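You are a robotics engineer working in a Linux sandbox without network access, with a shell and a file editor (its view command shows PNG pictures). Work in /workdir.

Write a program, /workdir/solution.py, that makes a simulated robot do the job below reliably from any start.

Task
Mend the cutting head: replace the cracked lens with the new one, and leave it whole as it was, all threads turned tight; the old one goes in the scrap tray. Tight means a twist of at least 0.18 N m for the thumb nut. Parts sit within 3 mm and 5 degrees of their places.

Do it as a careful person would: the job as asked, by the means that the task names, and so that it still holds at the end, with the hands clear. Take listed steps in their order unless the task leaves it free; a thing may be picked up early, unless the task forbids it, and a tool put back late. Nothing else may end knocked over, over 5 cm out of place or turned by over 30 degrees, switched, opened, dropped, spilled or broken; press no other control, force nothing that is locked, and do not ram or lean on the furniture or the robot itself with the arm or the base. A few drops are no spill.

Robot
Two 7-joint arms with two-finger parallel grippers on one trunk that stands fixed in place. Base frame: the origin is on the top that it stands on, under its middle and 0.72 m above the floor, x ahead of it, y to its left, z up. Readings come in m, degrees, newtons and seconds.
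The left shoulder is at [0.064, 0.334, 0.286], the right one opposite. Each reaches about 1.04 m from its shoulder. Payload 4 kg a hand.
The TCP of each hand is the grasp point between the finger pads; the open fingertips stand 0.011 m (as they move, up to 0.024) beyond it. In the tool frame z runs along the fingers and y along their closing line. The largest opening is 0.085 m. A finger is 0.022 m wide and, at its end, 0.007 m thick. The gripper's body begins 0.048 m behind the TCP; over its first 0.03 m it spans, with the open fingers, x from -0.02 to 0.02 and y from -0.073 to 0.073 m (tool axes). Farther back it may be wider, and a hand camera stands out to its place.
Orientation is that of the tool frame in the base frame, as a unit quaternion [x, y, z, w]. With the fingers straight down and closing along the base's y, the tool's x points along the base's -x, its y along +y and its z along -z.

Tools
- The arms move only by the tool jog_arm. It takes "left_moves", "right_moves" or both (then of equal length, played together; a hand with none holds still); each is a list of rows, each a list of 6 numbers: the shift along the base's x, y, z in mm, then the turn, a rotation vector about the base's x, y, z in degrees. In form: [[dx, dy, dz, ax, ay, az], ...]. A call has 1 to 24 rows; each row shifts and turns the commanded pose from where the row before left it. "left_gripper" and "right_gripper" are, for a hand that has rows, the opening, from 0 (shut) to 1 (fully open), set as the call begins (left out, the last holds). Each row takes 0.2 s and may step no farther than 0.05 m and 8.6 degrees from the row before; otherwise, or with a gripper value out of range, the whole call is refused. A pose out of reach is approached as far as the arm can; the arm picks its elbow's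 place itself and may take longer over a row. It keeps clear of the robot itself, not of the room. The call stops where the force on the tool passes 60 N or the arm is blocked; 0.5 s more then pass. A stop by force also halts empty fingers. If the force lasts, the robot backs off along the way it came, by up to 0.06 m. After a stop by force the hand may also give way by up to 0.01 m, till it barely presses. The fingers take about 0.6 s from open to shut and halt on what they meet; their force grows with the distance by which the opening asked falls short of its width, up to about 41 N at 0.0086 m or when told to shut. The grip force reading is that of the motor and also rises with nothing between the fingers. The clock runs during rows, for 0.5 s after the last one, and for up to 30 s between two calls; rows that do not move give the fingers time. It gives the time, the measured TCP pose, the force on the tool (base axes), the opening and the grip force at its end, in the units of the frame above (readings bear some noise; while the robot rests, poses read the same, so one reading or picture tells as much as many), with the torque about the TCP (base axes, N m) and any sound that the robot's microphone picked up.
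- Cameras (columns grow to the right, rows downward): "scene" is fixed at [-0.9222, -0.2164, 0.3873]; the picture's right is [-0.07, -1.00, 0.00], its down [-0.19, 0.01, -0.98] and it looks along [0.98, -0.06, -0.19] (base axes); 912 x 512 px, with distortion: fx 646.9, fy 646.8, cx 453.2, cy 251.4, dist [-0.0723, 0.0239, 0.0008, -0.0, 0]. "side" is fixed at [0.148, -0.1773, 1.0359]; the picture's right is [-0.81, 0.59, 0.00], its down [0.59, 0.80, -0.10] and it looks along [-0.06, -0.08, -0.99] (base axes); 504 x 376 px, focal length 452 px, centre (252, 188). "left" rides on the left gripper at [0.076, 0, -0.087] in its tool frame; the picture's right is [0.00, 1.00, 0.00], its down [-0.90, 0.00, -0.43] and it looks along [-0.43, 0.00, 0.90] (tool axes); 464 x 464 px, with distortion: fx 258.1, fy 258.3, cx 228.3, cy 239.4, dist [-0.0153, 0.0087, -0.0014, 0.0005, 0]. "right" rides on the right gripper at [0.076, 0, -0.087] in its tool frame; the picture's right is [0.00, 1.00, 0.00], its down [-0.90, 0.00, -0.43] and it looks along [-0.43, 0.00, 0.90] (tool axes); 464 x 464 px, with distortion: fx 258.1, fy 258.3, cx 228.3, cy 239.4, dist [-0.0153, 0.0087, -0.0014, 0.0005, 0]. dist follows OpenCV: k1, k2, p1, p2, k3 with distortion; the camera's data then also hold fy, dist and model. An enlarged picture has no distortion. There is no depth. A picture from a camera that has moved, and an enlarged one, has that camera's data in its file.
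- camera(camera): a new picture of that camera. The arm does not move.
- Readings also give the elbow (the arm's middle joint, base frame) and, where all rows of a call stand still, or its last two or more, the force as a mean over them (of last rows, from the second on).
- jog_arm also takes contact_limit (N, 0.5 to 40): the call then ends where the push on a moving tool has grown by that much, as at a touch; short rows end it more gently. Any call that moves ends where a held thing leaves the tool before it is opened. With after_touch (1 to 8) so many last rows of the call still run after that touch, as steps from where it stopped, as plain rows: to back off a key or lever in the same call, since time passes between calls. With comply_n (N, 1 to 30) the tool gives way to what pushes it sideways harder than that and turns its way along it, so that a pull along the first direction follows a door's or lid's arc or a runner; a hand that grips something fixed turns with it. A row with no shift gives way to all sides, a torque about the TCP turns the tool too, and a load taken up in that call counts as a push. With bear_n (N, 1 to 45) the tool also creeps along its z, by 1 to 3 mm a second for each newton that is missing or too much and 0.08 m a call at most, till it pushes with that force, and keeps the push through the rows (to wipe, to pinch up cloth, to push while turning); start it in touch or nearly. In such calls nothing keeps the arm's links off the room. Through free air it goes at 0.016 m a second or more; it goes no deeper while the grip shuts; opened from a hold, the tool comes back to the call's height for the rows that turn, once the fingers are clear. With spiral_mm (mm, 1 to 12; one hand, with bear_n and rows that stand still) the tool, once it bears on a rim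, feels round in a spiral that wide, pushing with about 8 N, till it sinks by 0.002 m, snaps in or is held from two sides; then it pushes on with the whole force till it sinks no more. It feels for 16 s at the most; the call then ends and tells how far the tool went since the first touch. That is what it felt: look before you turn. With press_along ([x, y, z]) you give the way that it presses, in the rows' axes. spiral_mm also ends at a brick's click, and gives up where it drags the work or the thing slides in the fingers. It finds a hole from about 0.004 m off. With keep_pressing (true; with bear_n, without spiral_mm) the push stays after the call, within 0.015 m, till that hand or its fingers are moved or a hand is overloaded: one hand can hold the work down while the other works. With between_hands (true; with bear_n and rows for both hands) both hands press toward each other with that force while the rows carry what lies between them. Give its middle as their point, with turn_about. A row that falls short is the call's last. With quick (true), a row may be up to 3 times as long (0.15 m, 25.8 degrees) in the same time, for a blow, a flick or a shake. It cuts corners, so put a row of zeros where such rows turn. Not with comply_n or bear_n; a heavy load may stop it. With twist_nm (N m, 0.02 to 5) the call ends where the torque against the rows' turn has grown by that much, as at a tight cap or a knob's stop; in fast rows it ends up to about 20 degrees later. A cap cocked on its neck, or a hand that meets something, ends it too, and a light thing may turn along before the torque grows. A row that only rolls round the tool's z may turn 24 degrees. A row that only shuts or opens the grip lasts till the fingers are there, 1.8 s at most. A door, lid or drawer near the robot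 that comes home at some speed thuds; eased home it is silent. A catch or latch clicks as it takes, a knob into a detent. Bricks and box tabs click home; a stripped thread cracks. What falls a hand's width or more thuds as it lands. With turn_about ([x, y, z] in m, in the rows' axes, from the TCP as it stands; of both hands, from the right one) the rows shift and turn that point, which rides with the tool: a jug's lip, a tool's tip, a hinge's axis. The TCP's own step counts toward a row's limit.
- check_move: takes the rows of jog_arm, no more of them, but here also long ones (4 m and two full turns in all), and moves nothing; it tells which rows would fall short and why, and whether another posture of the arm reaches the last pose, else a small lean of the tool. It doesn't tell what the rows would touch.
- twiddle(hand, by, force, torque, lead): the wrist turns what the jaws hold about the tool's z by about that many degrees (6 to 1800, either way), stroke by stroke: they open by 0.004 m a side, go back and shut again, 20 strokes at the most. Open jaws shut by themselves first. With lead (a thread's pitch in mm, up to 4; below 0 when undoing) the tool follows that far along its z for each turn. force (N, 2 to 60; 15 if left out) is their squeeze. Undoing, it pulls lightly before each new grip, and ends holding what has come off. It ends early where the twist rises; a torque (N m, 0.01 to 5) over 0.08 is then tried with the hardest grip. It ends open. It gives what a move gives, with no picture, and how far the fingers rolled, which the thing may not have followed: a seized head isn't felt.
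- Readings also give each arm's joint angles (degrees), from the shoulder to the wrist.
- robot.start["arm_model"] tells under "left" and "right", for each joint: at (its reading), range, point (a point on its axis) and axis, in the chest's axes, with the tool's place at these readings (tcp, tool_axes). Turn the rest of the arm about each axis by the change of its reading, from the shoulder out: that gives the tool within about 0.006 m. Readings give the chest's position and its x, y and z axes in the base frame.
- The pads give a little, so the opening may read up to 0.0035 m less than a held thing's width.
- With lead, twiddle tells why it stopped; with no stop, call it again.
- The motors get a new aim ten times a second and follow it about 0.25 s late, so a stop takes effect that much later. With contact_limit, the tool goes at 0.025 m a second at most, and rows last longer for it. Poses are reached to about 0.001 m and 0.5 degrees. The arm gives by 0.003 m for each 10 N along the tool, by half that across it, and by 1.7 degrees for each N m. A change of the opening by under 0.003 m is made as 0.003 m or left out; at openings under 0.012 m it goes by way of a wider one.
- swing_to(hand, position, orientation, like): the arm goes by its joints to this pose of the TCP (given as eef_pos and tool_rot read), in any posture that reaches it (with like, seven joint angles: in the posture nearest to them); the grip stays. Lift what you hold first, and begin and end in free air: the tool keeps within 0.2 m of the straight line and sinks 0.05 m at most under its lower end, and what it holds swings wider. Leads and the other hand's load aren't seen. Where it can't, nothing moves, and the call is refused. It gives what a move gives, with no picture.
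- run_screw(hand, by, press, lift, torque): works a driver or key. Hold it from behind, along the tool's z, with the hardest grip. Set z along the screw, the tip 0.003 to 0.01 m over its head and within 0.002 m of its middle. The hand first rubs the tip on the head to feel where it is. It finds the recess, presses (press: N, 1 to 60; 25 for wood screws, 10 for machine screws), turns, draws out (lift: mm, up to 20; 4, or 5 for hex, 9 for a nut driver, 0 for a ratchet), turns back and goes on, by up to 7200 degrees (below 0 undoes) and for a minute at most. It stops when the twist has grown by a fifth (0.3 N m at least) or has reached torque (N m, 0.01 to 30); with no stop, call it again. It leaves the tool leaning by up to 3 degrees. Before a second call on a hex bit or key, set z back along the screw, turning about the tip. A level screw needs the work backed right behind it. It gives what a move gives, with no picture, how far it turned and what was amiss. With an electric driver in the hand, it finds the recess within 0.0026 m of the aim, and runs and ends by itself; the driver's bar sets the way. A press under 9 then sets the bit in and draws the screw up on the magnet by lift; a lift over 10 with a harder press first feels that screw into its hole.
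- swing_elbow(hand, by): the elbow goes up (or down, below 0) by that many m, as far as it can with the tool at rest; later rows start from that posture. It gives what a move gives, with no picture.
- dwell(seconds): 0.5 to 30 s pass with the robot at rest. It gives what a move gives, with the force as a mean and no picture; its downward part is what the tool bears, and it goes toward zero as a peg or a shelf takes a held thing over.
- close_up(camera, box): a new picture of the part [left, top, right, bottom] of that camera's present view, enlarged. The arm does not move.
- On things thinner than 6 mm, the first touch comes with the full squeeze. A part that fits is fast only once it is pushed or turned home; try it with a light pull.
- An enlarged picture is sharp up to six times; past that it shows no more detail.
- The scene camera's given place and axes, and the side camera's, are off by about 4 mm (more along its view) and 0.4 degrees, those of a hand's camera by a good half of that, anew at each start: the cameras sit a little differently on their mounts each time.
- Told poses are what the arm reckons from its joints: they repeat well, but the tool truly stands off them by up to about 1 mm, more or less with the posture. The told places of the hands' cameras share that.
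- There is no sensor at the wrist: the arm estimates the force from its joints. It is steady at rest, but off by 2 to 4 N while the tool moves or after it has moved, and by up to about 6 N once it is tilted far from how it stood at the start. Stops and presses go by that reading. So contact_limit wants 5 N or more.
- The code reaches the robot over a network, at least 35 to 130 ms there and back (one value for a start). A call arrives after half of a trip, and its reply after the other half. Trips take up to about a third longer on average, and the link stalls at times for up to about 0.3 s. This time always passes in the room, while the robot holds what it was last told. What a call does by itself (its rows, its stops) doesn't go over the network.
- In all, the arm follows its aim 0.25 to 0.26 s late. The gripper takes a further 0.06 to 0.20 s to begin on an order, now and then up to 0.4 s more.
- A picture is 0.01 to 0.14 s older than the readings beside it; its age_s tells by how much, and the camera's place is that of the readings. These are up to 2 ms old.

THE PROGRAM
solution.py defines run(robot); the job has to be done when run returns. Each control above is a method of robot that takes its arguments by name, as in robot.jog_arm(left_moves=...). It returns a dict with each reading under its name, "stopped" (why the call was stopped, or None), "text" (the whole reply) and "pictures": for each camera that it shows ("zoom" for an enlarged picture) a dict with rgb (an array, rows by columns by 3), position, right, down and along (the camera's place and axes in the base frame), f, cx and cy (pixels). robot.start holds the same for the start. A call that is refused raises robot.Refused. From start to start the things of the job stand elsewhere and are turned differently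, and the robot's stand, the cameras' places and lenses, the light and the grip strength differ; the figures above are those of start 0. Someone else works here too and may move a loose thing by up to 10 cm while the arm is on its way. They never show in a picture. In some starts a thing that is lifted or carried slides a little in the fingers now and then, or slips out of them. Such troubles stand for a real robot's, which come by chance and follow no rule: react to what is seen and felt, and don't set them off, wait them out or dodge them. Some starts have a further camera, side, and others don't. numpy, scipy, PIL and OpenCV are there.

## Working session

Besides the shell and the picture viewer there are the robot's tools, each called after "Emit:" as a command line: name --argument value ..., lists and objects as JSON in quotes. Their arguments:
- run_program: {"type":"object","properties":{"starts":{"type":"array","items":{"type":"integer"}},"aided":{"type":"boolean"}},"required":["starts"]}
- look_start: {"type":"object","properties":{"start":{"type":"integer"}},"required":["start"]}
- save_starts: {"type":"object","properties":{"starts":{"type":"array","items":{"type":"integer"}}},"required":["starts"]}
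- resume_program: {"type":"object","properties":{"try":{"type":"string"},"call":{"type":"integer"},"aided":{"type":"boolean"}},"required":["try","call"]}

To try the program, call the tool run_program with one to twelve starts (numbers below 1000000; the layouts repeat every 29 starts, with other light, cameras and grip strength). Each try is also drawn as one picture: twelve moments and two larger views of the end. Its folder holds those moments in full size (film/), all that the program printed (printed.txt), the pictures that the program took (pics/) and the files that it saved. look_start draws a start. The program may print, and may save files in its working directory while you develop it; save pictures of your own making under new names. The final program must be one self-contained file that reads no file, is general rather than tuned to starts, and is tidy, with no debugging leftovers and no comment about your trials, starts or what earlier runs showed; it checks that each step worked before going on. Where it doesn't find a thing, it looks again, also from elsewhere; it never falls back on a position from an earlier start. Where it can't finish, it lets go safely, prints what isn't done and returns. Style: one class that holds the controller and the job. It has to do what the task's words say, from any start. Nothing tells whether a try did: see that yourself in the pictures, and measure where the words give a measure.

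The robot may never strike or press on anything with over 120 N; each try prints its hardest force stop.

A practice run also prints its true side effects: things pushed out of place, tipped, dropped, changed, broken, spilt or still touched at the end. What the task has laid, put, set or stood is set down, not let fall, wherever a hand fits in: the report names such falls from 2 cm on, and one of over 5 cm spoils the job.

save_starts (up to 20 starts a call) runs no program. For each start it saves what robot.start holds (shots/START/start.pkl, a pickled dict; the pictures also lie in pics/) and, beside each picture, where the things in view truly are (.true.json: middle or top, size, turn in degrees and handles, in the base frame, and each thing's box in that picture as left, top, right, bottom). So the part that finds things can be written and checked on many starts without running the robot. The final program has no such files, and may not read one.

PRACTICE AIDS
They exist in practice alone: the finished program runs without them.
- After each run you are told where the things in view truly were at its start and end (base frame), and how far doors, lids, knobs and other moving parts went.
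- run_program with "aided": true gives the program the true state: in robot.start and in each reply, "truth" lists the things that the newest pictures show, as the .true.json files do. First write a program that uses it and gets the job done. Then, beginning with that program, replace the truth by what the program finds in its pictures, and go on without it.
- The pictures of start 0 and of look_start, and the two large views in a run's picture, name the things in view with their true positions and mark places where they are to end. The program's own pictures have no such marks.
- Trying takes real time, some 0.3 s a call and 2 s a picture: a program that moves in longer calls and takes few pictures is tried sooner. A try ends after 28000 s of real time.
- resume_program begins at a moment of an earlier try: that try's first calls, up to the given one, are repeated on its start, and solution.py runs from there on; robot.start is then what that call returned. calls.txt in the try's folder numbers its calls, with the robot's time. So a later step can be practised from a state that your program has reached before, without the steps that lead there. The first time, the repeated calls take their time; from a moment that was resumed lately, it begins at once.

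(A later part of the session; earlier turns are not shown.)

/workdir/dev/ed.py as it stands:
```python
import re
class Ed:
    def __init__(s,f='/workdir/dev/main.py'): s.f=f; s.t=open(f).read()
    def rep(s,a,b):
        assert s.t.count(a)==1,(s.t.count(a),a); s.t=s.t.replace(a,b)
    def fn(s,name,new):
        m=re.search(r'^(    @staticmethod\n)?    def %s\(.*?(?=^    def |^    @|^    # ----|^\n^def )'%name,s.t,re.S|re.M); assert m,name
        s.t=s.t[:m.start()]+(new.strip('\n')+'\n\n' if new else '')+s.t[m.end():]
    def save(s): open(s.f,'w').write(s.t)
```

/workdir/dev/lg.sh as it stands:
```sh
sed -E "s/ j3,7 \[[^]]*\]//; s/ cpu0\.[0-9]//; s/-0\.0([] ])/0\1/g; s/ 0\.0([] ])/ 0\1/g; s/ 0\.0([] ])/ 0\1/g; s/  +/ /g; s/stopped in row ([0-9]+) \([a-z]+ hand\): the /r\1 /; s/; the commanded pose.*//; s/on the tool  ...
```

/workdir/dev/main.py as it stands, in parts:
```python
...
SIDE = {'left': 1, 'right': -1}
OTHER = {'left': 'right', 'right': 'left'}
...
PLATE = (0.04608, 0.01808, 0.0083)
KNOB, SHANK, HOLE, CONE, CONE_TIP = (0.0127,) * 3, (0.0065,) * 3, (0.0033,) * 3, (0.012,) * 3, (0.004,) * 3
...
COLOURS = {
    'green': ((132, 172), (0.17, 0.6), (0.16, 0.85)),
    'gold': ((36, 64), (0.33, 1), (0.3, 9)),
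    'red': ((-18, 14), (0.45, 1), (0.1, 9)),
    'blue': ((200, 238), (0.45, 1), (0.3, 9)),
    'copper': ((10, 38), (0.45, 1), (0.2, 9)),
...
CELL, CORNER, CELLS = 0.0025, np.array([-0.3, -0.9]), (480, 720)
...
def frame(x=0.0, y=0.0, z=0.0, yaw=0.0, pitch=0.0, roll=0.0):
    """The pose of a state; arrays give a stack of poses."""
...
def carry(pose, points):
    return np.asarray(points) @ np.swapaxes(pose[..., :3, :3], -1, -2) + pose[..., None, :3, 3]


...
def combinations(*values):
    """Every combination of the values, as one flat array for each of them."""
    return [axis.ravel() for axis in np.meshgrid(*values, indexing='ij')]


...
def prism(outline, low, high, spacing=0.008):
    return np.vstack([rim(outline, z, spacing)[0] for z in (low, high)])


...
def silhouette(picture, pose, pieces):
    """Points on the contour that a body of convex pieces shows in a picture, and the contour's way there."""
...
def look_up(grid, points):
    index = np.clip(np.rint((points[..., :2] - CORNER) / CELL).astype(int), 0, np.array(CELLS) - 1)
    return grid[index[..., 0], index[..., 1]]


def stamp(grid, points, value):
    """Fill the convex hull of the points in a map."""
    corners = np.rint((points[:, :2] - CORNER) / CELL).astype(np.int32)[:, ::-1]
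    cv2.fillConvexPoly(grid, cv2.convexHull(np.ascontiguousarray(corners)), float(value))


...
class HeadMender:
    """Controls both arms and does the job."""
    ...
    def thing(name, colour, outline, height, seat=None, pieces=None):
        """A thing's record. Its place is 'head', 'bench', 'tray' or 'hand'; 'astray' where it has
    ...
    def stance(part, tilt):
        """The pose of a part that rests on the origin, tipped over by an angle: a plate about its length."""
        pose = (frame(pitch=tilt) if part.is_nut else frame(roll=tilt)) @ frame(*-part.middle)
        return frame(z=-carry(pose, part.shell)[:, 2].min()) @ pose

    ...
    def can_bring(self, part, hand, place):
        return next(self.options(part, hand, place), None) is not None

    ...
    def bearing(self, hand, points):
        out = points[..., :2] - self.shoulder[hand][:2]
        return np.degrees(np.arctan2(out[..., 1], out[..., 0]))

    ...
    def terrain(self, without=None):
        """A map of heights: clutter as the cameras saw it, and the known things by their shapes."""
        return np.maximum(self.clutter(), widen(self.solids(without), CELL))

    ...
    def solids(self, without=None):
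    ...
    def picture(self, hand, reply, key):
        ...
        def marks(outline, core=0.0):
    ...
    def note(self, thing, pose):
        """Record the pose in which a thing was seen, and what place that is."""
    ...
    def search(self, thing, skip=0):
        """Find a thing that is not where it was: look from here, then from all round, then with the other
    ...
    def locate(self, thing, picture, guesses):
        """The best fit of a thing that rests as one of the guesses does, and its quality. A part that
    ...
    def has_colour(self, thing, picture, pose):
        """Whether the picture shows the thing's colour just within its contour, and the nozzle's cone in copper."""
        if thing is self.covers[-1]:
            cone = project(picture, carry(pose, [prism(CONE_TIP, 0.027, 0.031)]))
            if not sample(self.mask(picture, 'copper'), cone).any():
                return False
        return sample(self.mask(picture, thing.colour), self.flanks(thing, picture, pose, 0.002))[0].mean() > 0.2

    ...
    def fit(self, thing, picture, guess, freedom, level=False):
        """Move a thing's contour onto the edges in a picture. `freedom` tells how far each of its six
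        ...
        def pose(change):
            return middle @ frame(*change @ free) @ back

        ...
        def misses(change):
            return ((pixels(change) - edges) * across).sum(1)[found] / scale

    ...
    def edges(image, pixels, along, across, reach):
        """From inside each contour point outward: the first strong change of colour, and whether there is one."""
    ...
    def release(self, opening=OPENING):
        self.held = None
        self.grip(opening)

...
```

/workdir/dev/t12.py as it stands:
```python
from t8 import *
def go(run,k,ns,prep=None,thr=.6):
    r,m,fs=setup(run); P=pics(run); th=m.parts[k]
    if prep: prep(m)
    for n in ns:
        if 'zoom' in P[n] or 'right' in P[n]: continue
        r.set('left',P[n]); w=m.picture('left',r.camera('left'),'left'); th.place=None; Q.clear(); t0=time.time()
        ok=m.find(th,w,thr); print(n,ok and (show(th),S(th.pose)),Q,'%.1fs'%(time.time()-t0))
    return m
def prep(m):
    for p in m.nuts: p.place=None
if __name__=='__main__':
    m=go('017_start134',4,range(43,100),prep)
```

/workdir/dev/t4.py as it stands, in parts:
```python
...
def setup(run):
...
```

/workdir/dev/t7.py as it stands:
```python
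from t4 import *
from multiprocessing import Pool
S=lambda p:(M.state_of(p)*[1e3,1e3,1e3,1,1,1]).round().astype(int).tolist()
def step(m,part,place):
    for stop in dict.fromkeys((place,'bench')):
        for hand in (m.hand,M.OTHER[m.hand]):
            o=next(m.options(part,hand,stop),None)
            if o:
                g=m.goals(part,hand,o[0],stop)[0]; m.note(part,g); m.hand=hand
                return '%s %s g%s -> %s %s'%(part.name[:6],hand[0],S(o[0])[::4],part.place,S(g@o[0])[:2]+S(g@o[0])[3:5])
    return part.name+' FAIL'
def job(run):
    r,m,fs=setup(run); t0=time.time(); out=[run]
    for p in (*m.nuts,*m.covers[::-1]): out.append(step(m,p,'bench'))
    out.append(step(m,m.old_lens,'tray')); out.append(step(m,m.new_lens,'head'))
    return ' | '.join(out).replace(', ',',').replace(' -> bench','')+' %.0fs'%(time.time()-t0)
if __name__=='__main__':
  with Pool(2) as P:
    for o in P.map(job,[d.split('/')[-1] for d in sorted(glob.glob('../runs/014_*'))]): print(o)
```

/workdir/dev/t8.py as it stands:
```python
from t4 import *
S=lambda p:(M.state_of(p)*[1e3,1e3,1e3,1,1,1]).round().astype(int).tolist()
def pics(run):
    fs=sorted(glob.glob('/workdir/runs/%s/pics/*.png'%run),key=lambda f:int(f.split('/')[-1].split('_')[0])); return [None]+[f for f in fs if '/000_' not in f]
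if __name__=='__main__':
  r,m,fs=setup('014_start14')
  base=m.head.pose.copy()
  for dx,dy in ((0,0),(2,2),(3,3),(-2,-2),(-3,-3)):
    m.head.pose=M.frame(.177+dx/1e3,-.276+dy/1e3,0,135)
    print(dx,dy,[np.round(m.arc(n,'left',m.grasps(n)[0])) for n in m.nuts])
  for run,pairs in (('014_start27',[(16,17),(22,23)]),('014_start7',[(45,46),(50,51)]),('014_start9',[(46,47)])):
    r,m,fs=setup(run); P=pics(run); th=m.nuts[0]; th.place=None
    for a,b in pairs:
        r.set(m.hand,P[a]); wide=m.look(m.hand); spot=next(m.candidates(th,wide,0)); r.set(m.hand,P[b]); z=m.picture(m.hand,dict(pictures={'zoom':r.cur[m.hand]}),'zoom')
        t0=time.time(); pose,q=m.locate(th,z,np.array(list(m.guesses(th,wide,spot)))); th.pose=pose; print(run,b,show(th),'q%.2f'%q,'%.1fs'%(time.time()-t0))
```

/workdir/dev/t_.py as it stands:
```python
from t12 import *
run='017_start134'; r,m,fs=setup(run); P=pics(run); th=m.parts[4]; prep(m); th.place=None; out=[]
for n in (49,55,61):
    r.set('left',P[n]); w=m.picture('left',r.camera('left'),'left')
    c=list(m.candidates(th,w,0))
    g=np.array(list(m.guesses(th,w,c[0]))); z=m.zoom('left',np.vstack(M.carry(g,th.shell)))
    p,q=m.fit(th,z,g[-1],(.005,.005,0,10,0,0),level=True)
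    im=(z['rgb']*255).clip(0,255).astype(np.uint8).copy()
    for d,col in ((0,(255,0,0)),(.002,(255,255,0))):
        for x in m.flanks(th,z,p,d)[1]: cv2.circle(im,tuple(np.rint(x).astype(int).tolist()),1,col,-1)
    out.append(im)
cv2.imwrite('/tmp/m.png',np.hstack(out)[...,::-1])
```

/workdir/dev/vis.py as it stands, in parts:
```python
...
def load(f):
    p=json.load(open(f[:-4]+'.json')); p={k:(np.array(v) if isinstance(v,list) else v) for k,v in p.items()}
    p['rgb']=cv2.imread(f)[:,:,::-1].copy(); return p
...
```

View /tmp/m.png

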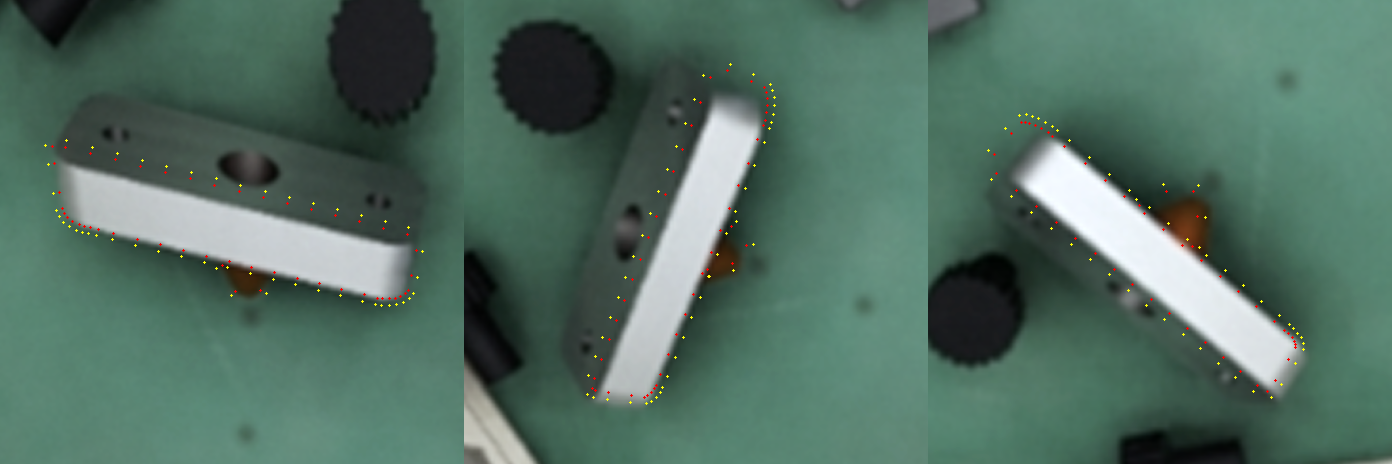

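```bash
cd /workdir/dev; cat > e_.py <<'EOF'
from ed import Ed
e=Ed()
e.rep("""            up = np.sign(pose[2, 1])
            side = prism(PLATE, 0, thing.height, 0.002)
            points, ways = silhouette(picture, pose, [side[up * side[:, 1] > 0.01]])
""","""            side = np.column_stack(combinations((-0.0445, 0.0445), np.sign(pose[2, 1]) * PLATE[1], (0, thing.height)))
            points, ways = silhouette(picture, pose, [side])
""")
e.rep("thing.height + 0.001)[::3]","thing.height + 0.001)")
e.rep("np.flatnonzero(outer[:, 2] > thing.height + 0.001)","outer[:, 2] > thing.height + 0.001")
e.save()
EOF
python3 e_.py; python3 t_.py; python3 t12.py
```

```text
43 False ['0.00', '0.00', '0.00', '0.00', '0.00', '0.00', '0.00', '0.00'] 4.9s
49 False ['0.56', '0.00', '0.00', '0.00', '0.00', '0.00', '0.00'] 4.3s
55 False ['0.00', '0.00', '0.00', '0.00', '0.00', '0.00', '0.00'] 4.1s
61 False ['0.00', '0.00', '0.00', '0.00', '0.00', '0.00', '0.00'] 4.4s
67 False ['0.00', '0.00', '0.00', '0.00', '0.00', '0.00'] 7.6s
73 False ['0.39', '0.00', '0.00', '0.00', '0.00', '0.00', '0.00'] 8.6s
79 False ['0.00', '0.00', '0.00', '0.00', '0.00', '0.00', '0.00'] 8.2s
85 False ['0.00', '0.00', '0.00', '0.00', '0.00'] 7.3s
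91 False ['0.00', '0.00', '0.00', '0.00', '0.00'] 7.5s
97 False ['0.00', '0.00', '0.00', '0.00', '0.00'] 7.5s
```

View /tmp/m.png

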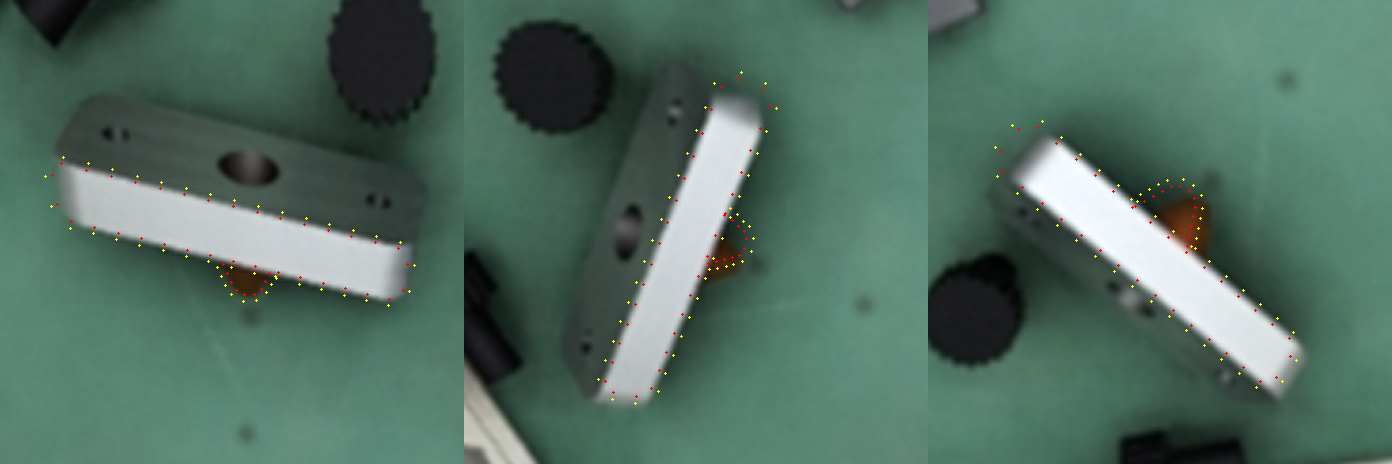

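```bash
cd /workdir/dev; cat > e_.py <<'EOF'
from ed import Ed
e=Ed()
e.rep("marks((PLATE[0], 0.006, 0.002))","marks((0.05, 0.007, 0.002))")
e.rep("""        scale = picture['f'] / np.linalg.norm(carry(guess, [(0, 0, thing.height)]) - picture['position'])
""","""        toppled = guess[2, 2] < 0.66
        if toppled and thing.colour == 'silver':
            image = np.dstack([image, 0.7 * self.mask(picture, 'copper')])
        scale = picture['f'] / np.linalg.norm(carry(guess, [(0, 0, thing.height)]) - picture['position'])
""")
e.rep("max(0.0003 if plate else 0.0007,","max(0.0003 if plate and not toppled else 0.0007,")
e.rep("""            fits.append((frame(z=grounded * (guess[2, 3] - pose[2, 3])) @ pose, quality, grounded))
""","""            quality *= 0.5 + 0.5 * self.has_colour(thing, picture, pose)
            fits.append((frame(z=grounded * (guess[2, 3] - pose[2, 3])) @ pose, quality, grounded))
""")
e.fn('mask','''
    def mask(self, picture, colour):
        if colour not in picture:
            low, high = np.array(COLOURS[colour], float).T
            mask = (cv2.inRange(picture['hsv'], low, high) > 0).astype(np.float32)
            picture[colour] = mask * (1 - self.mask(picture, 'green')) if colour == 'black' else mask
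        return picture[colour]
''')
e.save()
EOF
python3 e_.py; python3 t_.py; python3 t12.py
```

```text
43 False ['0.00', '0.00', '0.00', '0.00', '0.00', '0.00', '0.00'] 4.3s
49 ('astray mid [ 213.1 -154.3   18.7] axis [-0.76  0.25 -0.59]', [218, -156, 23, -108, 0, 126]) ['0.67'] 0.9s
55 ('astray mid [ 216.2 -145.7   18.7] axis [-0.76  0.25 -0.59]', [222, -147, 23, -108, 0, 126]) ['0.67'] 0.9s
61 ('astray mid [ 215.  -149.3   18.7] axis [-0.76  0.26 -0.59]', [220, -151, 23, -108, 0, 126]) ['0.83'] 0.9s
67 False ['0.51', '0.00', '0.00', '0.00', '0.00', '0.00'] 9.7s
73 ('astray mid [ 215.6 -146.4   18.7] axis [-0.76  0.26 -0.59]', [221, -148, 23, -108, 0, 126]) ['0.64'] 2.1s
79 ('astray mid [ 215.1 -149.6   18.7] axis [-0.76  0.25 -0.59]', [220, -151, 23, -108, 0, 126]) ['0.73'] 2.1s
85 False ['0.00', '0.00', '0.00', '0.00', '0.00'] 7.6s
91 False ['0.00', '0.00', '0.00', '0.00', '0.00'] 7.9s
97 False ['0.00', '0.00', '0.00', '0.00', '0.00'] 7.8s
```

```bash
cd /workdir/dev; cat > e_.py <<'EOF'
from ed import Ed
e=Ed()
e.rep("""        fits = []
        for guess in guesses:
""","""        fits = []
        shifts = frame(np.array([0, -0.005, 0.005] if thing.outline == PLATE else [0]))
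        for guess in np.concatenate([guess @ shifts for guess in guesses]):
""")
e.save()
EOF
python3 e_.py; python3 t12.py | cut -c1-130
cat > res.py <<'EOF'
"""python3 res.py RUN CALL: builds a solution.py that carries on from that call, its state rebuilt from the log"""
from t8 import *
import zlib,base64
run,call=sys.argv[1],int(sys.argv[2])
r,m,fs=setup(run); log=open('../runs/%s/log.txt'%run).read(); log=log[:re.search(r'^#%d .*'%call,log,re.M).end()]
U=np.array([1e3,1e3,1e3,1,1,1]); V=lambda s:M.frame(*np.array(s.split(),float)/U)
g=re.findall(r'measure_head \[(.*?)\] cam',log); m.head.pose=V(g[-1])
for th in m.parts+[m.tray]:
    g=[x for x in re.findall(r'locate p\d+ %s \[(.*?)\] q([\d.]+)'%th.name,log) if float(x[1])>.45]
    if g: m.note(th,V(g[-1][0]))
    elif th.place=='head': th.pose=m.head.pose@th.seat
    if th.is_nut: th.tight=th.place=='head'
lost=re.findall(r'> approach (.*?) ->',log)[-1]; h,st=re.findall(r'\ds (\w) \S+ \[(.*?)\]',log)[-1]
th=[p for p in m.parts if p.name==lost][0]; th.place=None; th.pose=V(st)@M.frame(z=-.0265)
m.hand='left' if h=='l' else 'right'
st=dict(things=[(t.place,t.pose.tolist(),t.tight) for t in m.parts+[m.tray,m.head]],
  plain=dict(hand=m.hand,fitter=m.fitter,head_measured_by=m.fitter,folded={M.OTHER[m.hand]:float(np.clip(-M.SIDE[M.OTHER[m.hand]]*m.bearing(M.OTHER[m.hand],m.head.pose[:3,3]),-25,40))},rest={k:[18,0,0,75,0,105,-8] for k in M.SIDE}),
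  maps={k:getattr(m,k).astype(np.float32).tobytes() for k in('relief','bench','crest')},
  dicts={k:{a:b.tolist() for a,b in getattr(m,k).items()} for k in('balance','camera_error')},building='approach new lens' in log, only=sys.argv[3:] and lost)
src=open('main.py').read()+open('tail.py').read()+'''
import pickle,zlib,base64
_S=pickle.loads(zlib.decompress(base64.b64decode(%r)))
def _survey(s):
    for t,(pl,po,ti) in zip(s.parts+[s.tray,s.head],_S['things']): t.place,t.pose,t.tight=pl,np.array(po),ti
    s.__dict__.update(_S['plain'])
    for k,v in _S['maps'].items(): setattr(s,k,np.frombuffer(v,np.float32).reshape(CELLS).copy())
    for k,v in _S['dicts'].items(): setattr(s,k,{a:np.float32(b) for a,b in v.items()})
    s.release()
HeadMender.survey=_survey; HeadMender.choose_hand=lambda s:None
_b=HeadMender.bring
HeadMender.bring=lambda s,p,pl:None if (_S['building'] and pl=='bench') or (_S['only'] and (p.name!=_S['only'] or (not _S['building'] and pl=='head'))) else _b(s,p,pl)
'''%base64.b64encode(zlib.compress(pickle.dumps(st)))
open('../solution.py','w').write(src); print([(t.name,t.place) for t in m.parts])
EOF
python3 res.py 017_start134 446
```

```text
43 False ['0.00', '0.00', '0.00', '0.00', '0.00', '0.00', '0.00'] 8.1s
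49 ('astray mid [ 215.5 -147.3   18.7] axis [-0.76  0.25 -0.59]', [221, -149, 23, -108, 0, 126]) ['0.70'] 1.4s
55 ('astray mid [ 216.2 -145.6   18.7] axis [-0.76  0.25 -0.59]', [222, -147, 23, -108, 0, 126]) ['0.71'] 1.4s
61 ('astray mid [ 214.9 -149.3   18.7] axis [-0.76  0.26 -0.59]', [220, -151, 23, -108, 0, 126]) ['0.87'] 1.3s
67 False ['0.00', '0.00', '0.00', '0.00', '0.00', '0.00'] 12.0s
73 ('astray mid [ 213.  -154.4   18.7] axis [-0.77  0.25 -0.59]', [218, -156, 23, -108, 0, 126]) ['0.66'] 3.5s
79 ('astray mid [ 215.1 -149.6   18.7] axis [-0.76  0.25 -0.59]', [220, -151, 23, -108, 0, 126]) ['0.73'] 3.8s
85 False ['0.00', '0.00', '0.00', '0.00', '0.00'] 10.7s
91 False ['0.00', '0.00', '0.00', '0.00', '0.00'] 12.6s
97 False ['0.00', '0.00', '0.00', '0.00', '0.00'] 11.1s
[('cracked lens', 'tray'), ('new lens', 'head'), ('spacer plate', 'head'), ('window cell', 'head'), ('nozzle block', None), ('first thumb nut', 'bench'), ('second thumb nut', 'bench')]
```

Emit:
resume_program --try "017_start134" --call 446 --aided true

```text
start 134: the program ran to its end; ended at 583 s after 2 calls; force stops 0; side effects: none; picture: runs/018_start134/film.png
truly, at the start (base frame, m): new lens middle [0.258, -0.326, 0.006], turned -134.0 degrees; spacer plate middle [0.177, -0.276, 0.053], turned -45.0 degrees; window cell middle [0.177, -0.276, 0.064], turned -45.0 degrees; nozzle block middle [0.177, -0.276, 0.086], turned -45.0 degrees; thumb nut middle [0.153, -0.252, 0.101], turned -45.0 degrees; thumb nut middle [0.201, -0.3, 0.101], turned -45.0 degrees; cracked lens middle [0.177, -0.276, 0.042], turned -45.0 degrees; scrap top [0.352, -0.437, 0.004], turned -19.0 degrees; leaflet middle [0.359, -0.055, 0.133], turned -56.0 degrees; scrap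 tray middle [0.352, -0.437, 0.015], turned -19.0 degrees
truly, at the end (base frame, m): new lens middle [0.176, -0.275, 0.042], turned 135.0 degrees; spacer plate middle [0.177, -0.276, 0.053], turned -45.0 degrees; window cell middle [0.177, -0.275, 0.064], turned -45.0 degrees; nozzle block middle [0.208, -0.147, 0.013], turned -109.0 degrees; thumb nut middle [0.238, -0.188, 0.018], turned -176.0 degrees; thumb nut middle [0.268, -0.116, 0.013], turned -145.0 degrees; cracked lens middle [0.34, -0.431, 0.01], turned 131.0 degrees; scrap top [0.352, -0.437, 0.004], turned -19.0 degrees; leaflet middle [0.359, -0.055, 0.133], turned -56.0 degrees; scrap tray middle [0.352, -0.437, 0.015], turned -19.0 degrees; purple lead middle [-0.182, 0.055, 0.003]; red lead middle [-0.239, -0.002, 0.003]
)), points)
                    ~~~~~~~~~~~~^^^^^^^^^^^^^^^^^^^^^^^^^^^^^^^^^^^^^^^^^^^
  File "solution.py", line 831, in framing
    camera = dict(self.robot.start['pictures'][hand], position=CAMERA, right=np.array([0, -1, 0]),
                  ~~~~~~~~~~~~~~~~~~~~~~~~~~~~^^^^^^
KeyError: 'left'

Not done: the nozzle block is not on the head; the first thumb nut is not on the head; the second thumb nut is not on the head; the first thumb nut is not tightened; the second thumb nut is not tightened.
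```

```bash
cd /workdir/dev; sed -i "s/^    s.release()$/    s.robot.start['pictures']={h:s.robot._r.camera(camera=h)['pictures'][h] for h in SIDE}; s.robot.p=2; s.release()/" res.py; python3 res.py 017_start134 446
```

```text
[('cracked lens', 'tray'), ('new lens', 'head'), ('spacer plate', 'head'), ('window cell', 'head'), ('nozzle block', None), ('first thumb nut', 'bench'), ('second thumb nut', 'bench')]
```

Emit:
resume_program --try "017_start134" --call 446 --aided true

```text
start 134: the program ran to its end; ended at 775 s after 136 calls; force stops 0; side effects: none; picture: runs/019_start134/film.png
truly, at the start (base frame, m): new lens middle [0.258, -0.326, 0.006], turned -134.0 degrees; spacer plate middle [0.177, -0.276, 0.053], turned -45.0 degrees; window cell middle [0.177, -0.276, 0.064], turned -45.0 degrees; nozzle block middle [0.177, -0.276, 0.086], turned -45.0 degrees; thumb nut middle [0.153, -0.252, 0.101], turned -45.0 degrees; thumb nut middle [0.201, -0.3, 0.101], turned -45.0 degrees; cracked lens middle [0.177, -0.276, 0.042], turned -45.0 degrees; scrap top [0.352, -0.437, 0.004], turned -19.0 degrees; leaflet middle [0.359, -0.055, 0.133], turned -56.0 degrees; scrap tray middle [0.352, -0.437, 0.015], turned -19.0 degrees
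truly, at the end (base frame, m): new lens middle [0.176, -0.275, 0.042], turned 135.0 degrees; spacer plate middle [0.177, -0.276, 0.053], turned -45.0 degrees; window cell middle [0.177, -0.275, 0.064], turned -45.0 degrees; nozzle block middle [0.211, -0.149, 0.013], turned -108.0 degrees; thumb nut middle [0.238, -0.188, 0.018], turned -176.0 degrees; thumb nut middle [0.268, -0.116, 0.013], turned -145.0 degrees; cracked lens middle [0.34, -0.431, 0.01], turned 131.0 degrees; scrap top [0.352, -0.437, 0.004], turned -19.0 degrees; leaflet middle [0.359, -0.055, 0.133], turned -56.0 degrees
Not done: the nozzle block is not on the head; the first thumb nut is not on the head; the second thumb nut is not on the head; the first thumb nut is not tightened; the second thumb nut is not tightened.
```

```bash
cd /workdir; sh dev/lg.sh runs/019_start134/log.txt | grep -v "q0.00" | cut -c1-170 | head -42; tail -1 runs/019_start134/log.txt | cut -c1-50
```

```text
#1 582s l grip<release [139.4 -180.2 135.8 -103.4 -0.1 -0.4] F [0.2 -1.5 0.5] T-0.03 w44.4 
 > locate p4 nozzle block [220.4 -150.5 22.9 -109.1 0 126.4] q0.58 TRUE [208 -147] z-11 yaw-109 tilt126 cpu2.5
#13 612s l follow<travel [99.0 -180.1 200.6 -6.4 0.1 -0.2] F [0.5 -0.8 0.7] T-0.11 w44.4 
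 > locate p14 nozzle block [220.0 -150.4 22.9 -108.3 0 126.4] q0.84 TRUE [208 -147] z-11 yaw-109 tilt126 cpu2.2
 > search nozzle block cpu28.8
#17 621s l follow<travel [208.0 -119.1 95.3 -99.1 12.0 37.5] F [-1.8 -1.1 0.8] T0.04 w44.4 
 > approach nozzle block -> head via bench grasp [-25.9 27.0 7.0 -15.0 0 -90.0] cpu1.6
 > locate p15 nozzle block [220.7 -149.0 22.9 -108.3 0 126.4] q0.74 TRUE [208 -147] z-11 yaw-109 tilt126
#19 623s l glide<align [207.5 -118.1 95.1 -99.2 12.0 37.5] F [-2.0 -0.8 0.4] T0.03 w44.4 
#20 624s l glide<align [208.7 -117.0 95.8 -99.6 11.9 37.1] F [-1.5 -1.1 1.1] T0.00 w44.4 
#21 625s l glide<align [208.5 -117.3 94.6 -99.5 11.9 37.2] F [-0.8 0 0.5] T-0.11 w44.4 
#22 627s l lower<pick [207.8 -117.5 41.3 -99.2 12.0 37.5] F [-0.1 -0.7 2.0] T0.00 w44.4 
#23 628s l grip<take_hold [207.7 -117.4 41.0 -99.1 12.2 37.5] F [-0.2 -0.7 2.1] T0.01 w13.9 
#24 630s l grip<release [207.7 -117.4 40.9 -99.1 12.2 37.5] F [-0.1 -0.9 2.0] T0.02 w43.5 
#25 632s l rise<pick [208.7 -117.9 96.6 -99.1 12.1 37.4] F [-1.1 -0.3 0.7] T-0.15 w43.5 
 > locate p16 nozzle block [220.9 -149.7 22.9 -108.2 0 126.4] q0.79 TRUE [208 -148] z-11 yaw-108 tilt126
 > pick nozzle block False cpu1.5
#28 635s l follow<travel [207.9 -118.0 95.8 -99.1 12.2 37.5] F [0.2 -0.5 1.7] T-0.09 w43.5 
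 > approach nozzle block -> head via bench grasp [-25.9 27.0 7.0 -15.0 0 -90.0] cpu1.5
 > locate p17 nozzle block [220.9 -150.1 22.9 -108.1 0 126.4] q0.77 TRUE [208 -148] z-11 yaw-108 tilt126
#30 636s l glide<align [208.6 -119.0 95.8 -99.1 12.2 37.5] F [-0.2 -0.3 1.1] T-0.11 w43.5 
#31 639s l lower<pick [208.1 -118.6 40.3 -99.1 11.8 37.4] F [-1.6 0 2.4] T-0.02 w43.5 
#32 640s l grip<take_hold [208.0 -118.6 40.2 -99.0 11.9 37.4] F [-1.7 0 2.4] T-0.03 w13.9 
#33 642s l grip<release [208.0 -118.6 40.1 -99.0 11.9 37.4] F [-1.6 0.1 2.4] T-0.03 w43.5 
#34 644s l rise<pick [208.0 -118.9 95.7 -99.2 11.9 37.3] F [-2.3 0.3 -0.1] T-0.30 w43.5 
 > locate p18 nozzle block [220.7 -150.3 22.9 -108.1 0 126.4] q0.87 TRUE [208 -148] z-11 yaw-108 tilt126
 > pick nozzle block False cpu1.2
#37 646s l follow<travel [208.0 -118.9 95.3 -99.0 11.9 37.4] F [-2.4 0.3 -0.1] T-0.30 w43.5 
 > approach nozzle block -> head via bench grasp [-25.9 27.0 7.0 -15.0 0 -90.0] cpu1.6
 > locate p19 nozzle block [221.1 -149.3 22.9 -108.1 0 126.4] q0.75 TRUE [208 -148] z-11 yaw-108 tilt126
#39 648s l glide<align [209.2 -118.7 95.0 -99.0 11.9 37.4] F [-2.1 -0.3 0.2] T-0.23 w43.5 
#40 648s l glide<align [208.9 -117.6 96.3 -99.1 11.8 37.5] F [-1.8 -0.1 1.2] T-0.25 w43.5 
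#41 649s l glide<align [208.7 -117.8 95.1 -98.7 12.4 37.2] F [-2.0 0.3 0.9] T-0.24 w43.5 
#42 652s l lower<pick [208.7 -118.0 40.1 -99.0 11.9 37.4] F [-1.4 -0.6 1.8] T-0.01 w43.5 
#43 653s l grip<take_hold [208.6 -118.1 40.0 -99.1 12.0 37.3] F [-1.8 -0.5 1.8] T-0.02 w13.9 
#44 654s l grip<release [208.6 -118.1 40.0 -99.1 12.0 37.3] F [-1.5 -0.6 1.8] T0.00 w43.5 
#45 656s l rise<pick [208.4 -117.9 95.7 -99.1 11.9 37.3] F [-0.5 -0.8 0.7] T-0.06 w43.5 
 > locate p20 nozzle block [221.2 -150.0 22.9 -108.1 0 126.4] q0.81 TRUE [208 -148] z-11 yaw-108 tilt126
 > pick nozzle block False cpu1.3
#48 660s l follow<travel [208.6 -118.8 95.3 -99.1 12.0 37.3] F [-1.0 -1.0 1.3] T-0.03 w43.5 
 > approach nozzle block -> head via bench grasp [-25.9 27.0 7.0 -15.0 0 -90.0] cpu1.5
 > locate p21 nozzle block [221.0 -150.3 22.9 -108.1 0 126.4] q0.81 TRUE [208 -148] z-11 yaw-108 tilt126
Not done: the nozzle block is not on the head; the
```

```bash
cd /workdir/dev; cat > e_.py <<'EOF'
from ed import Ed
e=Ed()
e.rep("""        part = self.held
        widths = (2 * KNOB[0], 2 * SHANK[0], part.height) if part.is_nut else (2 * PLATE[1],)
""","""        widths = (2 * KNOB[0], 2 * SHANK[0]) if self.held.is_nut else (2 * PLATE[1],)
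        if abs(self.grasp[2, 1]) > 0.7:
            widths = (self.held.height,)
""")
e.save()
EOF
python3 e_.py; python3 res.py 017_start134 446
```

```text
[('cracked lens', 'tray'), ('new lens', 'head'), ('spacer plate', 'head'), ('window cell', 'head'), ('nozzle block', None), ('first thumb nut', 'bench'), ('second thumb nut', 'bench')]
```

Emit:
resume_program --try "017_start134" --call 446 --aided true

```text
start 134: the program ran to its end; ended at 1139 s after 440 calls; force stops 0; side effects: none; picture: runs/020_start134/film.png
truly, at the start (base frame, m): new lens middle [0.258, -0.326, 0.006], turned -134.0 degrees; spacer plate middle [0.177, -0.276, 0.053], turned -45.0 degrees; window cell middle [0.177, -0.276, 0.064], turned -45.0 degrees; nozzle block middle [0.177, -0.276, 0.086], turned -45.0 degrees; thumb nut middle [0.153, -0.252, 0.101], turned -45.0 degrees; thumb nut middle [0.201, -0.3, 0.101], turned -45.0 degrees; cracked lens middle [0.177, -0.276, 0.042], turned -45.0 degrees; scrap top [0.352, -0.437, 0.004], turned -19.0 degrees; leaflet middle [0.359, -0.055, 0.133], turned -56.0 degrees; scrap tray middle [0.352, -0.437, 0.015], turned -19.0 degrees
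truly, at the end (base frame, m): new lens middle [0.176, -0.275, 0.042], turned 135.0 degrees; spacer plate middle [0.177, -0.276, 0.053], turned -45.0 degrees; window cell middle [0.177, -0.275, 0.064], turned -45.0 degrees; nozzle block middle [0.177, -0.276, 0.086], turned -45.0 degrees; thumb nut middle [0.153, -0.252, 0.101], turned -94.0 degrees; thumb nut middle [0.201, -0.3, 0.101], turned 106.0 degrees; cracked lens middle [0.34, -0.431, 0.01], turned 131.0 degrees; scrap top [0.352, -0.437, 0.004], turned -19.0 degrees; leaflet middle [0.359, -0.055, 0.133], turned -56.0 degrees
The cutting head is mended.
```

```bash
cd /workdir; sh dev/lg.sh runs/020_start134/log.txt | grep -v "q0.00" | grep "> \|STOP\|Stopped\|set_down" | cut -c1-150 | head -50; cd dev; python3 res.py 017_start128 392 only
```

```text
 > locate p4 nozzle block [220.4 -150.4 22.9 -109.1 0 126.4] q0.58 TRUE [208 -147] z-11 yaw-109 tilt126 cpu2.3
 > locate p14 nozzle block [219.8 -150.8 22.9 -108.3 0 126.4] q0.84 TRUE [208 -147] z-11 yaw-109 tilt126 cpu2.1
 > search nozzle block cpu26.3
 > approach nozzle block -> head via bench grasp [-25.9 27.0 7.0 -15.0 0 -90.0] cpu1.5
 > locate p15 nozzle block [220.0 -151.0 22.9 -108.2 0 126.4] q0.79 TRUE [208 -147] z-11 yaw-109 tilt126
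 > pick nozzle block True
#26 634s l lower<set_down [55.9 -120.1 39.6 -53.9 11.9 -39.1] F [0.7 -2.1 3.4] T-0.07 w13.9 
 > locate p16 nozzle block [65.8 -145.6 0 -35.3 0 0] q0.96 TRUE [66 -147] z0 yaw-36 tilt0
 > put nozzle block bench now bench
 > approach nozzle block -> head via head grasp [0.0 0 26.5 0 0 0]
 > locate p17 nozzle block [65.9 -146.1 0 -35.3 0 0] q0.94 TRUE [66 -147] z0 yaw-36 tilt0
 > pick nozzle block True
 > fit p18 nozzle block [175.9 -275.3 110.1 -44.6 -0.1 0] q0.84 d[0.4 -0.1 0.3 0.3 0 0] TRUE [176 -275] z110 yaw-45 tilt0
 > measure_grasp [-0.4 0.1 26.2 -0.3 0 0]
 > locate p19 nozzle block [176.2 -275.7 70.0 -44.8 0 0] q0.92 TRUE [177 -276] z70 yaw-45 tilt0
 > put nozzle block head now head
 > approach first thumb nut -> head via head grasp [0.0 0 44.8 0 0 0]
 > locate p20 first thumb nut [237.5 -188.5 0 -80.0 0 0] q0.99 TRUE [238 -188] z0 yaw-176 tilt0
 > pick first thumb nut True
 > fit p21 first thumb nut [150.3 -253.2 106.9 26.7 -0.1 0.2] q0.89 d[-1.5 0.3 -3.1 0 0 0] TRUE [151 -253] z108 yaw-71 tilt0
 > measure_grasp [1.5 -0.3 47.9 0 0 0]
 > screw True idle -0.04
 > fit p22 first thumb nut [153.1 -251.3 84.3 26.5 0 0] q1.00 d[1.0 -0.2 0.3 0 0 0] TRUE [153 -252] z84 yaw-94 tilt0
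 > put first thumb nut head now head cpu1.0
 > approach second thumb nut -> head via head grasp [0.0 0 44.8 0 0 0]
 > pick second thumb nut False
 > locate p25 second thumb nut [257.7 -100.5 12.7 -55.4 90.0 0] q0.68 TRUE [268 -116] z-3 yaw-145 tilt90 cpu3.5
 > search second thumb nut cpu3.9
 > approach second thumb nut -> head via bench grasp [19.0 0 17.5 90.0 0 90.0] cpu1.7
 > locate p26 second thumb nut [257.7 -101.8 12.7 -144.2 -50.0 -90.0] q0.79 TRUE [268 -116] z-3 yaw-145 tilt90
#266 892s l lower<pick [258.2 -122.5 51.3 -144.1 39.7 0.3] F [-0.9 -0.5 -0.4] T-0.20 w44.4 STOP r8 force 
#267 894s l lower<pick [258.0 -123.9 49.1 -144.2 38.8 0.8] F [-1.2 0.5 2.8] T-0.37 w44.4 STOP r3 force 
#268 894s l lower<pick [258.4 -122.6 48.7 -144.1 39.2 0.4] F [-1.1 1.5 2.6] T-0.45 w44.4 STOP r2 force 
 > locate p27 second thumb nut [257.5 -101.6 12.7 -143.7 -50.0 -90.0] q0.79 TRUE [268 -116] z-3 yaw-145 tilt90
 > pick second thumb nut False cpu1.0
 > approach second thumb nut -> head via bench grasp [19.0 0 17.5 90.0 0 90.0] cpu1.5
 > locate p28 second thumb nut [257.9 -101.4 12.7 -143.6 -70.0 -90.0] q0.84 TRUE [268 -116] z-3 yaw-145 tilt90
 > pick second thumb nut True
#283 919s l lower<set_down [122.5 -148.0 31.5 -14.8 0.1 0.1] F [0.5 -1.9 0.5] T0.02 w35.1 STOP r12 force 
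 > locate p29 second thumb nut [117.9 -164.8 12.7 -104.9 -90.0 0] q0.96 TRUE [123 -148] z-5 yaw-16 tilt90
 > put second thumb nut bench now astray
 > approach second thumb nut -> head via bench grasp [13.4 0 42.2 0 45.0 0] cpu1.0
 > locate p30 second thumb nut [116.9 -164.4 12.7 -160.1 -90.0 50.3] q0.85 TRUE [123 -148] z-5 yaw-16 tilt90
 > pick second thumb nut True
#304 954s l lower<set_down [184.6 -133.9 41.9 -44.8 45.2 -0.2] F [0.6 -2.6 2.0] T-0.09 w25.5 
 > locate p31 second thumb nut [176.8 -125.7 0 -44.7 0 0] q0.98 TRUE [176 -125] z0 yaw101 tilt0
 > put second thumb nut bench now bench
 > approach second thumb nut -> head via head grasp [0.0 0 44.8 0 0 0]
 > locate p32 second thumb nut [175.8 -125.1 0 -60.0 0 0] q0.93 TRUE [176 -125] z0 yaw101 tilt0
 > pick second thumb nut True
[('cracked lens', 'tray'), ('new lens', 'head'), ('spacer plate', None), ('window cell', 'bench'), ('nozzle block', 'bench'), ('first thumb nut', 'bench'), ('second thumb nut', 'bench')]
```

Emit:
resume_program --try "017_start128" --call 392 --aided true

```text
start 128: the program ran to its end; ended at 594 s after 55 calls; force stops 0; side effects: none; picture: runs/021_start128/film.png
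truly, at the start (base frame, m): new lens middle [0.017, -0.181, 0.006], turned -14.0 degrees; spacer plate middle [0.177, -0.276, 0.053], turned -45.0 degrees; window cell middle [0.177, -0.276, 0.064], turned -45.0 degrees; nozzle block middle [0.177, -0.276, 0.086], turned -45.0 degrees; thumb nut middle [0.153, -0.252, 0.101], turned -45.0 degrees; thumb nut middle [0.201, -0.3, 0.101], turned -45.0 degrees; cracked lens middle [0.177, -0.276, 0.042], turned -45.0 degrees; scrap top [0.274, -0.5, 0.004], turned -69.0 degrees; leaflet middle [0.434, -0.159, 0.133], turned -58.0 degrees; scrap tray middle [0.274, -0.5, 0.015], turned -69.0 degrees
truly, at the end (base frame, m): new lens middle [0.178, -0.276, 0.042], turned -45.0 degrees; spacer plate middle [0.177, -0.276, 0.053], turned -45.0 degrees; window cell middle [0.112, -0.138, 0.006], turned -75.0 degrees; nozzle block middle [0.312, -0.301, 0.017], turned -75.0 degrees; thumb nut middle [0.25, -0.2, 0.018], turned -177.0 degrees; thumb nut middle [0.187, -0.149, 0.018], turned -146.0 degrees; cracked lens middle [0.269, -0.49, 0.01], turned 111.0 degrees; scrap top [0.274, -0.5, 0.004], turned -69.0 degrees
Not done: the window cell is not on the head; the nozzle block is not on the head; the first thumb nut is not on the head; the second thumb nut is not on the head; the first thumb nut is not tightened; the second thumb nut is not tightened.
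```

```bash
cd /workdir; sh dev/lg.sh runs/021_start128/log.txt | cut -c1-150 | head -30
```

```text
#1 529s l grip<release [177.9 -275.3 136.4 -45.0 0.1 0.1] F [-0.5 1.0 -0.6] T-0.11 w44.4 
 > locate p3 spacer plate [178.4 -275.7 38.2 135.0 0 0] q0.50 TRUE [172 -284] z81 yaw-29 tilt10
 > locate p5 spacer plate [120.1 -237.2 18.1 161.6 0 90.0] q0.18 TRUE [172 -284] z81 yaw-29 tilt10 cpu1.2
 > locate p6 spacer plate [160.1 -300.5 23.1 151.8 0 90.0] q0.50 TRUE [172 -284] z81 yaw-29 tilt10
 > locate p7 spacer plate [172.0 -262.0 33.1 149.8 0 90.0] q0.50 TRUE [172 -284] z81 yaw-29 tilt10 cpu1.2
 > locate p8 spacer plate [110.1 -269.9 18.1 146.1 0 90.0] q0.41 TRUE [172 -284] z81 yaw-29 tilt10 cpu1.4
 > locate p9 spacer plate [203.2 -285.7 33.1 61.9 0 90.0] q0.21 TRUE [172 -284] z81 yaw-29 tilt10 cpu1.1
 > locate p10 spacer plate [171.7 -282.8 88.4 151.6 -8.1 -5.5] q0.91 TRUE [172 -284] z81 yaw-29 tilt10 cpu1.1
 > search spacer plate cpu8.9
#11 541s l follow<travel [173.6 -286.8 169.4 -28.6 8.1 5.4] F [1.2 0.4 0.1] T0.25 w44.4 
 > approach spacer plate -> head via bench grasp [0.0 0 26.5 0 0 0]
 > locate p11 spacer plate [171.7 -282.8 88.3 -28.5 8.1 5.5] q0.98 TRUE [172 -284] z81 yaw-29 tilt10
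#13 544s l lower<pick [173.8 -286.5 114.0 -28.6 8.1 5.3] F [-0.6 -1.3 1.9] T-0.09 w44.4 
#14 546s l grip<take_hold [173.9 -286.5 114.3 -28.6 8.1 5.3] F [-0.8 -1.5 1.7] T-0.08 w35.7 
#15 548s l rise<pick [174.3 -286.8 170.8 -28.5 8.0 5.3] F [-0.3 -0.8 -2.7] T-0.12 w35.7 
 > pick spacer plate True
#17 551s l follow<travel [174.8 -38.2 82.3 -74.9 0.2 0] F [-1.5 -1.0 -0.1] T-0.04 w35.7 
#18 552s l glide<align [175.0 -37.3 80.6 -74.8 0.4 0] F [-1.3 -0.5 -0.9] T0.11 w35.7 
#19 555s l lower<set_down [175.3 -36.8 28.8 -74.8 -0.2 0.3] F [-0.7 0.1 3.4] T0.08 w35.3 STOP r12 force 
#20 556s l lower<set_down [175.3 -36.9 28.8 -74.8 -0.2 0.3] F [-1.1 0.9 1.9] T-0.02 w35.3 STOP r1 force 
#21 558s l grip<release [175.2 -36.8 28.8 -74.8 -0.2 0.3] F [-1.2 0.1 0.5] T0.01 w44.4 
#22 560s l rise<leave [175.0 -37.0 81.4 -74.8 -0.4 0.3] F [1.3 0.1 0.1] T-0.06 w44.4 
 > locate p12 spacer plate [175.1 -36.2 0 -74.8 0 0] q1.00 TRUE [175 -37] z0 yaw-75 tilt0
 > put spacer plate bench now bench
#25 561s l follow<travel [175.3 -36.0 81.1 -74.8 -0.1 -0.2] F [0.9 -1.5 0.3] T0.04 w44.4 
 > approach spacer plate -> head via head grasp [0.0 0 26.5 0 0 0]
 > locate p13 spacer plate [175.1 -36.4 0 -74.8 0 0] q1.00 TRUE [175 -37] z0 yaw-75 tilt0
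#27 562s l glide<align [175.0 -36.9 82.3 -74.8 0 -0.3] F [0.6 -1.7 0] T0.16 w44.4 
#28 562s l glide<align [175.4 -36.4 81.2 -74.9 0.2 0.4] F [0.3 -0.8 0.7] T0.06 w44.4 
#29 565s l lower<pick [175.0 -36.4 26.0 -74.9 0.1 -0.1] F [0.0 -0.6 -0.2] T0.20 w44.4 
```

```bash
cd /workdir/dev; cat > e_.py <<'EOF'
from ed import Ed
e=Ed()
e.rep("""        sunk = np.median(look_up(self.solids(without=thing), points) - points[:, 2])
""","""        inner = (points + points.mean(0)) / 2
        sunk = np.median(look_up(self.solids(without=thing), inner) - inner[:, 2])
""")
e.rep("""        return pose(change), (np.abs(misses(change)) < tolerance).sum() / len(points)
""","""        missed = 1 - (np.abs(misses(change)) < tolerance).sum() / len(points)
        return pose(change), 1 - missed * (1.4 if plate and toppled else 1)
""")
e.rep("""Gives the pose and the share of the
        contour that lies on edges.\"\"\"""","""Gives the pose and its quality: the share
        of the contour that lies on edges, judged more strictly for a plate on edge, which shows so few.\"\"\"""")
e.rep("""                pose, quality = self.locate(thing, close, guesses)
""","""                groups = np.split(guesses, [1] if thing.outline == PLATE and len(guesses) > 1 else [])
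                pose, quality = max((self.locate(thing, close, group) for group in groups), key=lambda fit: fit[1])
""")
e.save()
EOF
python3 e_.py; nproc; cat > mc.py <<'EOF'
from t7 import *
import copy
def drop(m,part,rng):
    H=m.head.pose[:2,3]; a=part.pose[:2,3]; T=m.terrain(without=part)
    for _ in range(200):
        p=a+(H-a)*rng.uniform(0,1)+rng.normal(0,.06 if part.is_nut else .03,2)
        tilt=rng.choice([0,180,90,74.5,74.5]) if part.is_nut else rng.choice([0,0,0,90,126.4]) if part.colour=='silver' else rng.choice([0]*9+[90])
        pose=M.frame(*p,0,rng.uniform(0,360))@m.stance(part,tilt)
        if M.look_up(m.solids(without=part),M.carry(pose,part.shell)).max()==0 and M.look_up(T,M.carry(pose,[part.middle])).max()==0 and M.look_up(m.bench,p): return pose,tilt
def job(run):
    rng=np.random.default_rng(int(run.split('start')[1])); r,m,fs=setup(run); out=[]
    for p in (*m.nuts,*m.covers[::-1]): step(m,p,'bench')
    for k in range(24):
        part=m.parts[1+k%6]; keep=part.pose,part.place; pose,tilt=drop(m,part,rng); m.note(part,pose)
        ok=[any(m.can_bring(part,h,'bench') for h in (m.hand,M.OTHER[m.hand]))]
        if not ok[0]:
            others=[(o,o.place) for o in m.parts if o is not part and o.place=='bench']
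            for o,_ in others: o.place=None
            ok.append(any(m.can_bring(part,h,'bench') for h in M.SIDE))
            for o,pl in others: o.place=pl
        out.append((run,part.name,tilt,ok,pose)); part.pose,part.place=keep
    return out
if __name__=='__main__':
  with Pool(2) as P: R=sum(P.map(job,[d.split('/')[-1] for d in sorted(glob.glob('../runs/014_*'))]),[])
  pickle.dump(R,open('/tmp/mc.pkl','wb'))
  for kind,f in (('nut',lambda r:'nut' in r[1]),('flat',lambda r:'nut' not in r[1] and r[2]==0),('edge',lambda r:'nut' not in r[1] and r[2]>0)):
    x=[r for r in R if f(r)]; print(kind,len(x),'blocked',sum(not r[3][0] for r in x),'hard',sum(not r[3][-1] for r in x))
  for r in R:
    if not r[3][-1]: print(r[0][4:],r[1][:6],r[2],S(r[4])[:4],end='; ')
EOF
time python3 mc.py
```

```text
2
nut 96 blocked 7 hard 6
flat 156 blocked 9 hard 7
edge 36 blocked 6 hard 4
start10 new le 90 [65, -249, 18, 7]; start10 first  74.5 [252, -139, 6, 110]; start12 second 74.5 [122, -204, 6, 2]; start15 spacer 90 [119, -311, 18, 146]; start17 spacer 0 [341, -21, 0, 135]; start17 first  74.5 [238, -393, 6, 32]; start17 spacer 0 [383, 7, 0, 141]; start17 nozzle 0.0 [153, -43, 0, -15]; start17 spacer 90 [234, -198, 18, 118]; start2 new le 90 [104, -288, 18, -42]; start2 first  180.0 [260, -85, 35, 126]; start2 nozzle 0.0 [270, -134, 0, -24]; start24 spacer 0 [248, -120, 0, -65]; start24 spacer 0 [223, -56, 0, 83]; start24 spacer 0 [224, -67, 0, 97]; start6 second 180.0 [284, -142, 35, 161]; start6 second 180.0 [300, -186, 35, 1]; 
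real	2m16.318s
user	4m22.567s
sys	0m2.230s
```

```bash
cd /workdir/dev; cat > mc2.py <<'EOF'
from t7 import *
R=[r for r in pickle.load(open('/tmp/mc.pkl','rb')) if not r[3][-1]]; out=[]; last=None
for run,name,tilt,ok,pose in R:
    if run!=last: r,m,fs=setup(run); last=run
    part=[p for p in m.parts if p.name==name][0]; keep=part.pose,part.place; m.note(part,pose); m.new_lens.place=m.new_lens.place if part is m.new_lens else None
    good=any(m.can_bring(part,h,'bench') for h in M.SIDE); print(int(good),end='')
    h=m.terrain(without=part); im=cv2.applyColorMap((np.sqrt(np.clip(h/0.3,0,1))*255).astype(np.uint8),cv2.COLORMAP_JET)
    k=np.zeros(M.CELLS,np.float32)
    for pc in part.pieces: M.stamp(k,M.carry(pose,pc),1)
    im[k>0]=255; i,j=np.rint((pose[:2,3]-M.CORNER)/M.CELL).astype(int)
    if not good: out.append(cv2.copyMakeBorder(cv2.resize(im[i-44:i+44,j-44:j+44][::-1,::-1],None,fx=2,fy=2,interpolation=0),1,1,1,1,0))
    part.pose,part.place=keep
out+=[out[0]*0]*(-len(out)%6)
cv2.imwrite('/tmp/m.png',np.vstack([np.hstack(out[i:i+6]) for i in range(0,len(out),6)]))
EOF
python3 mc2.py
```

```text
00000000000000000
```

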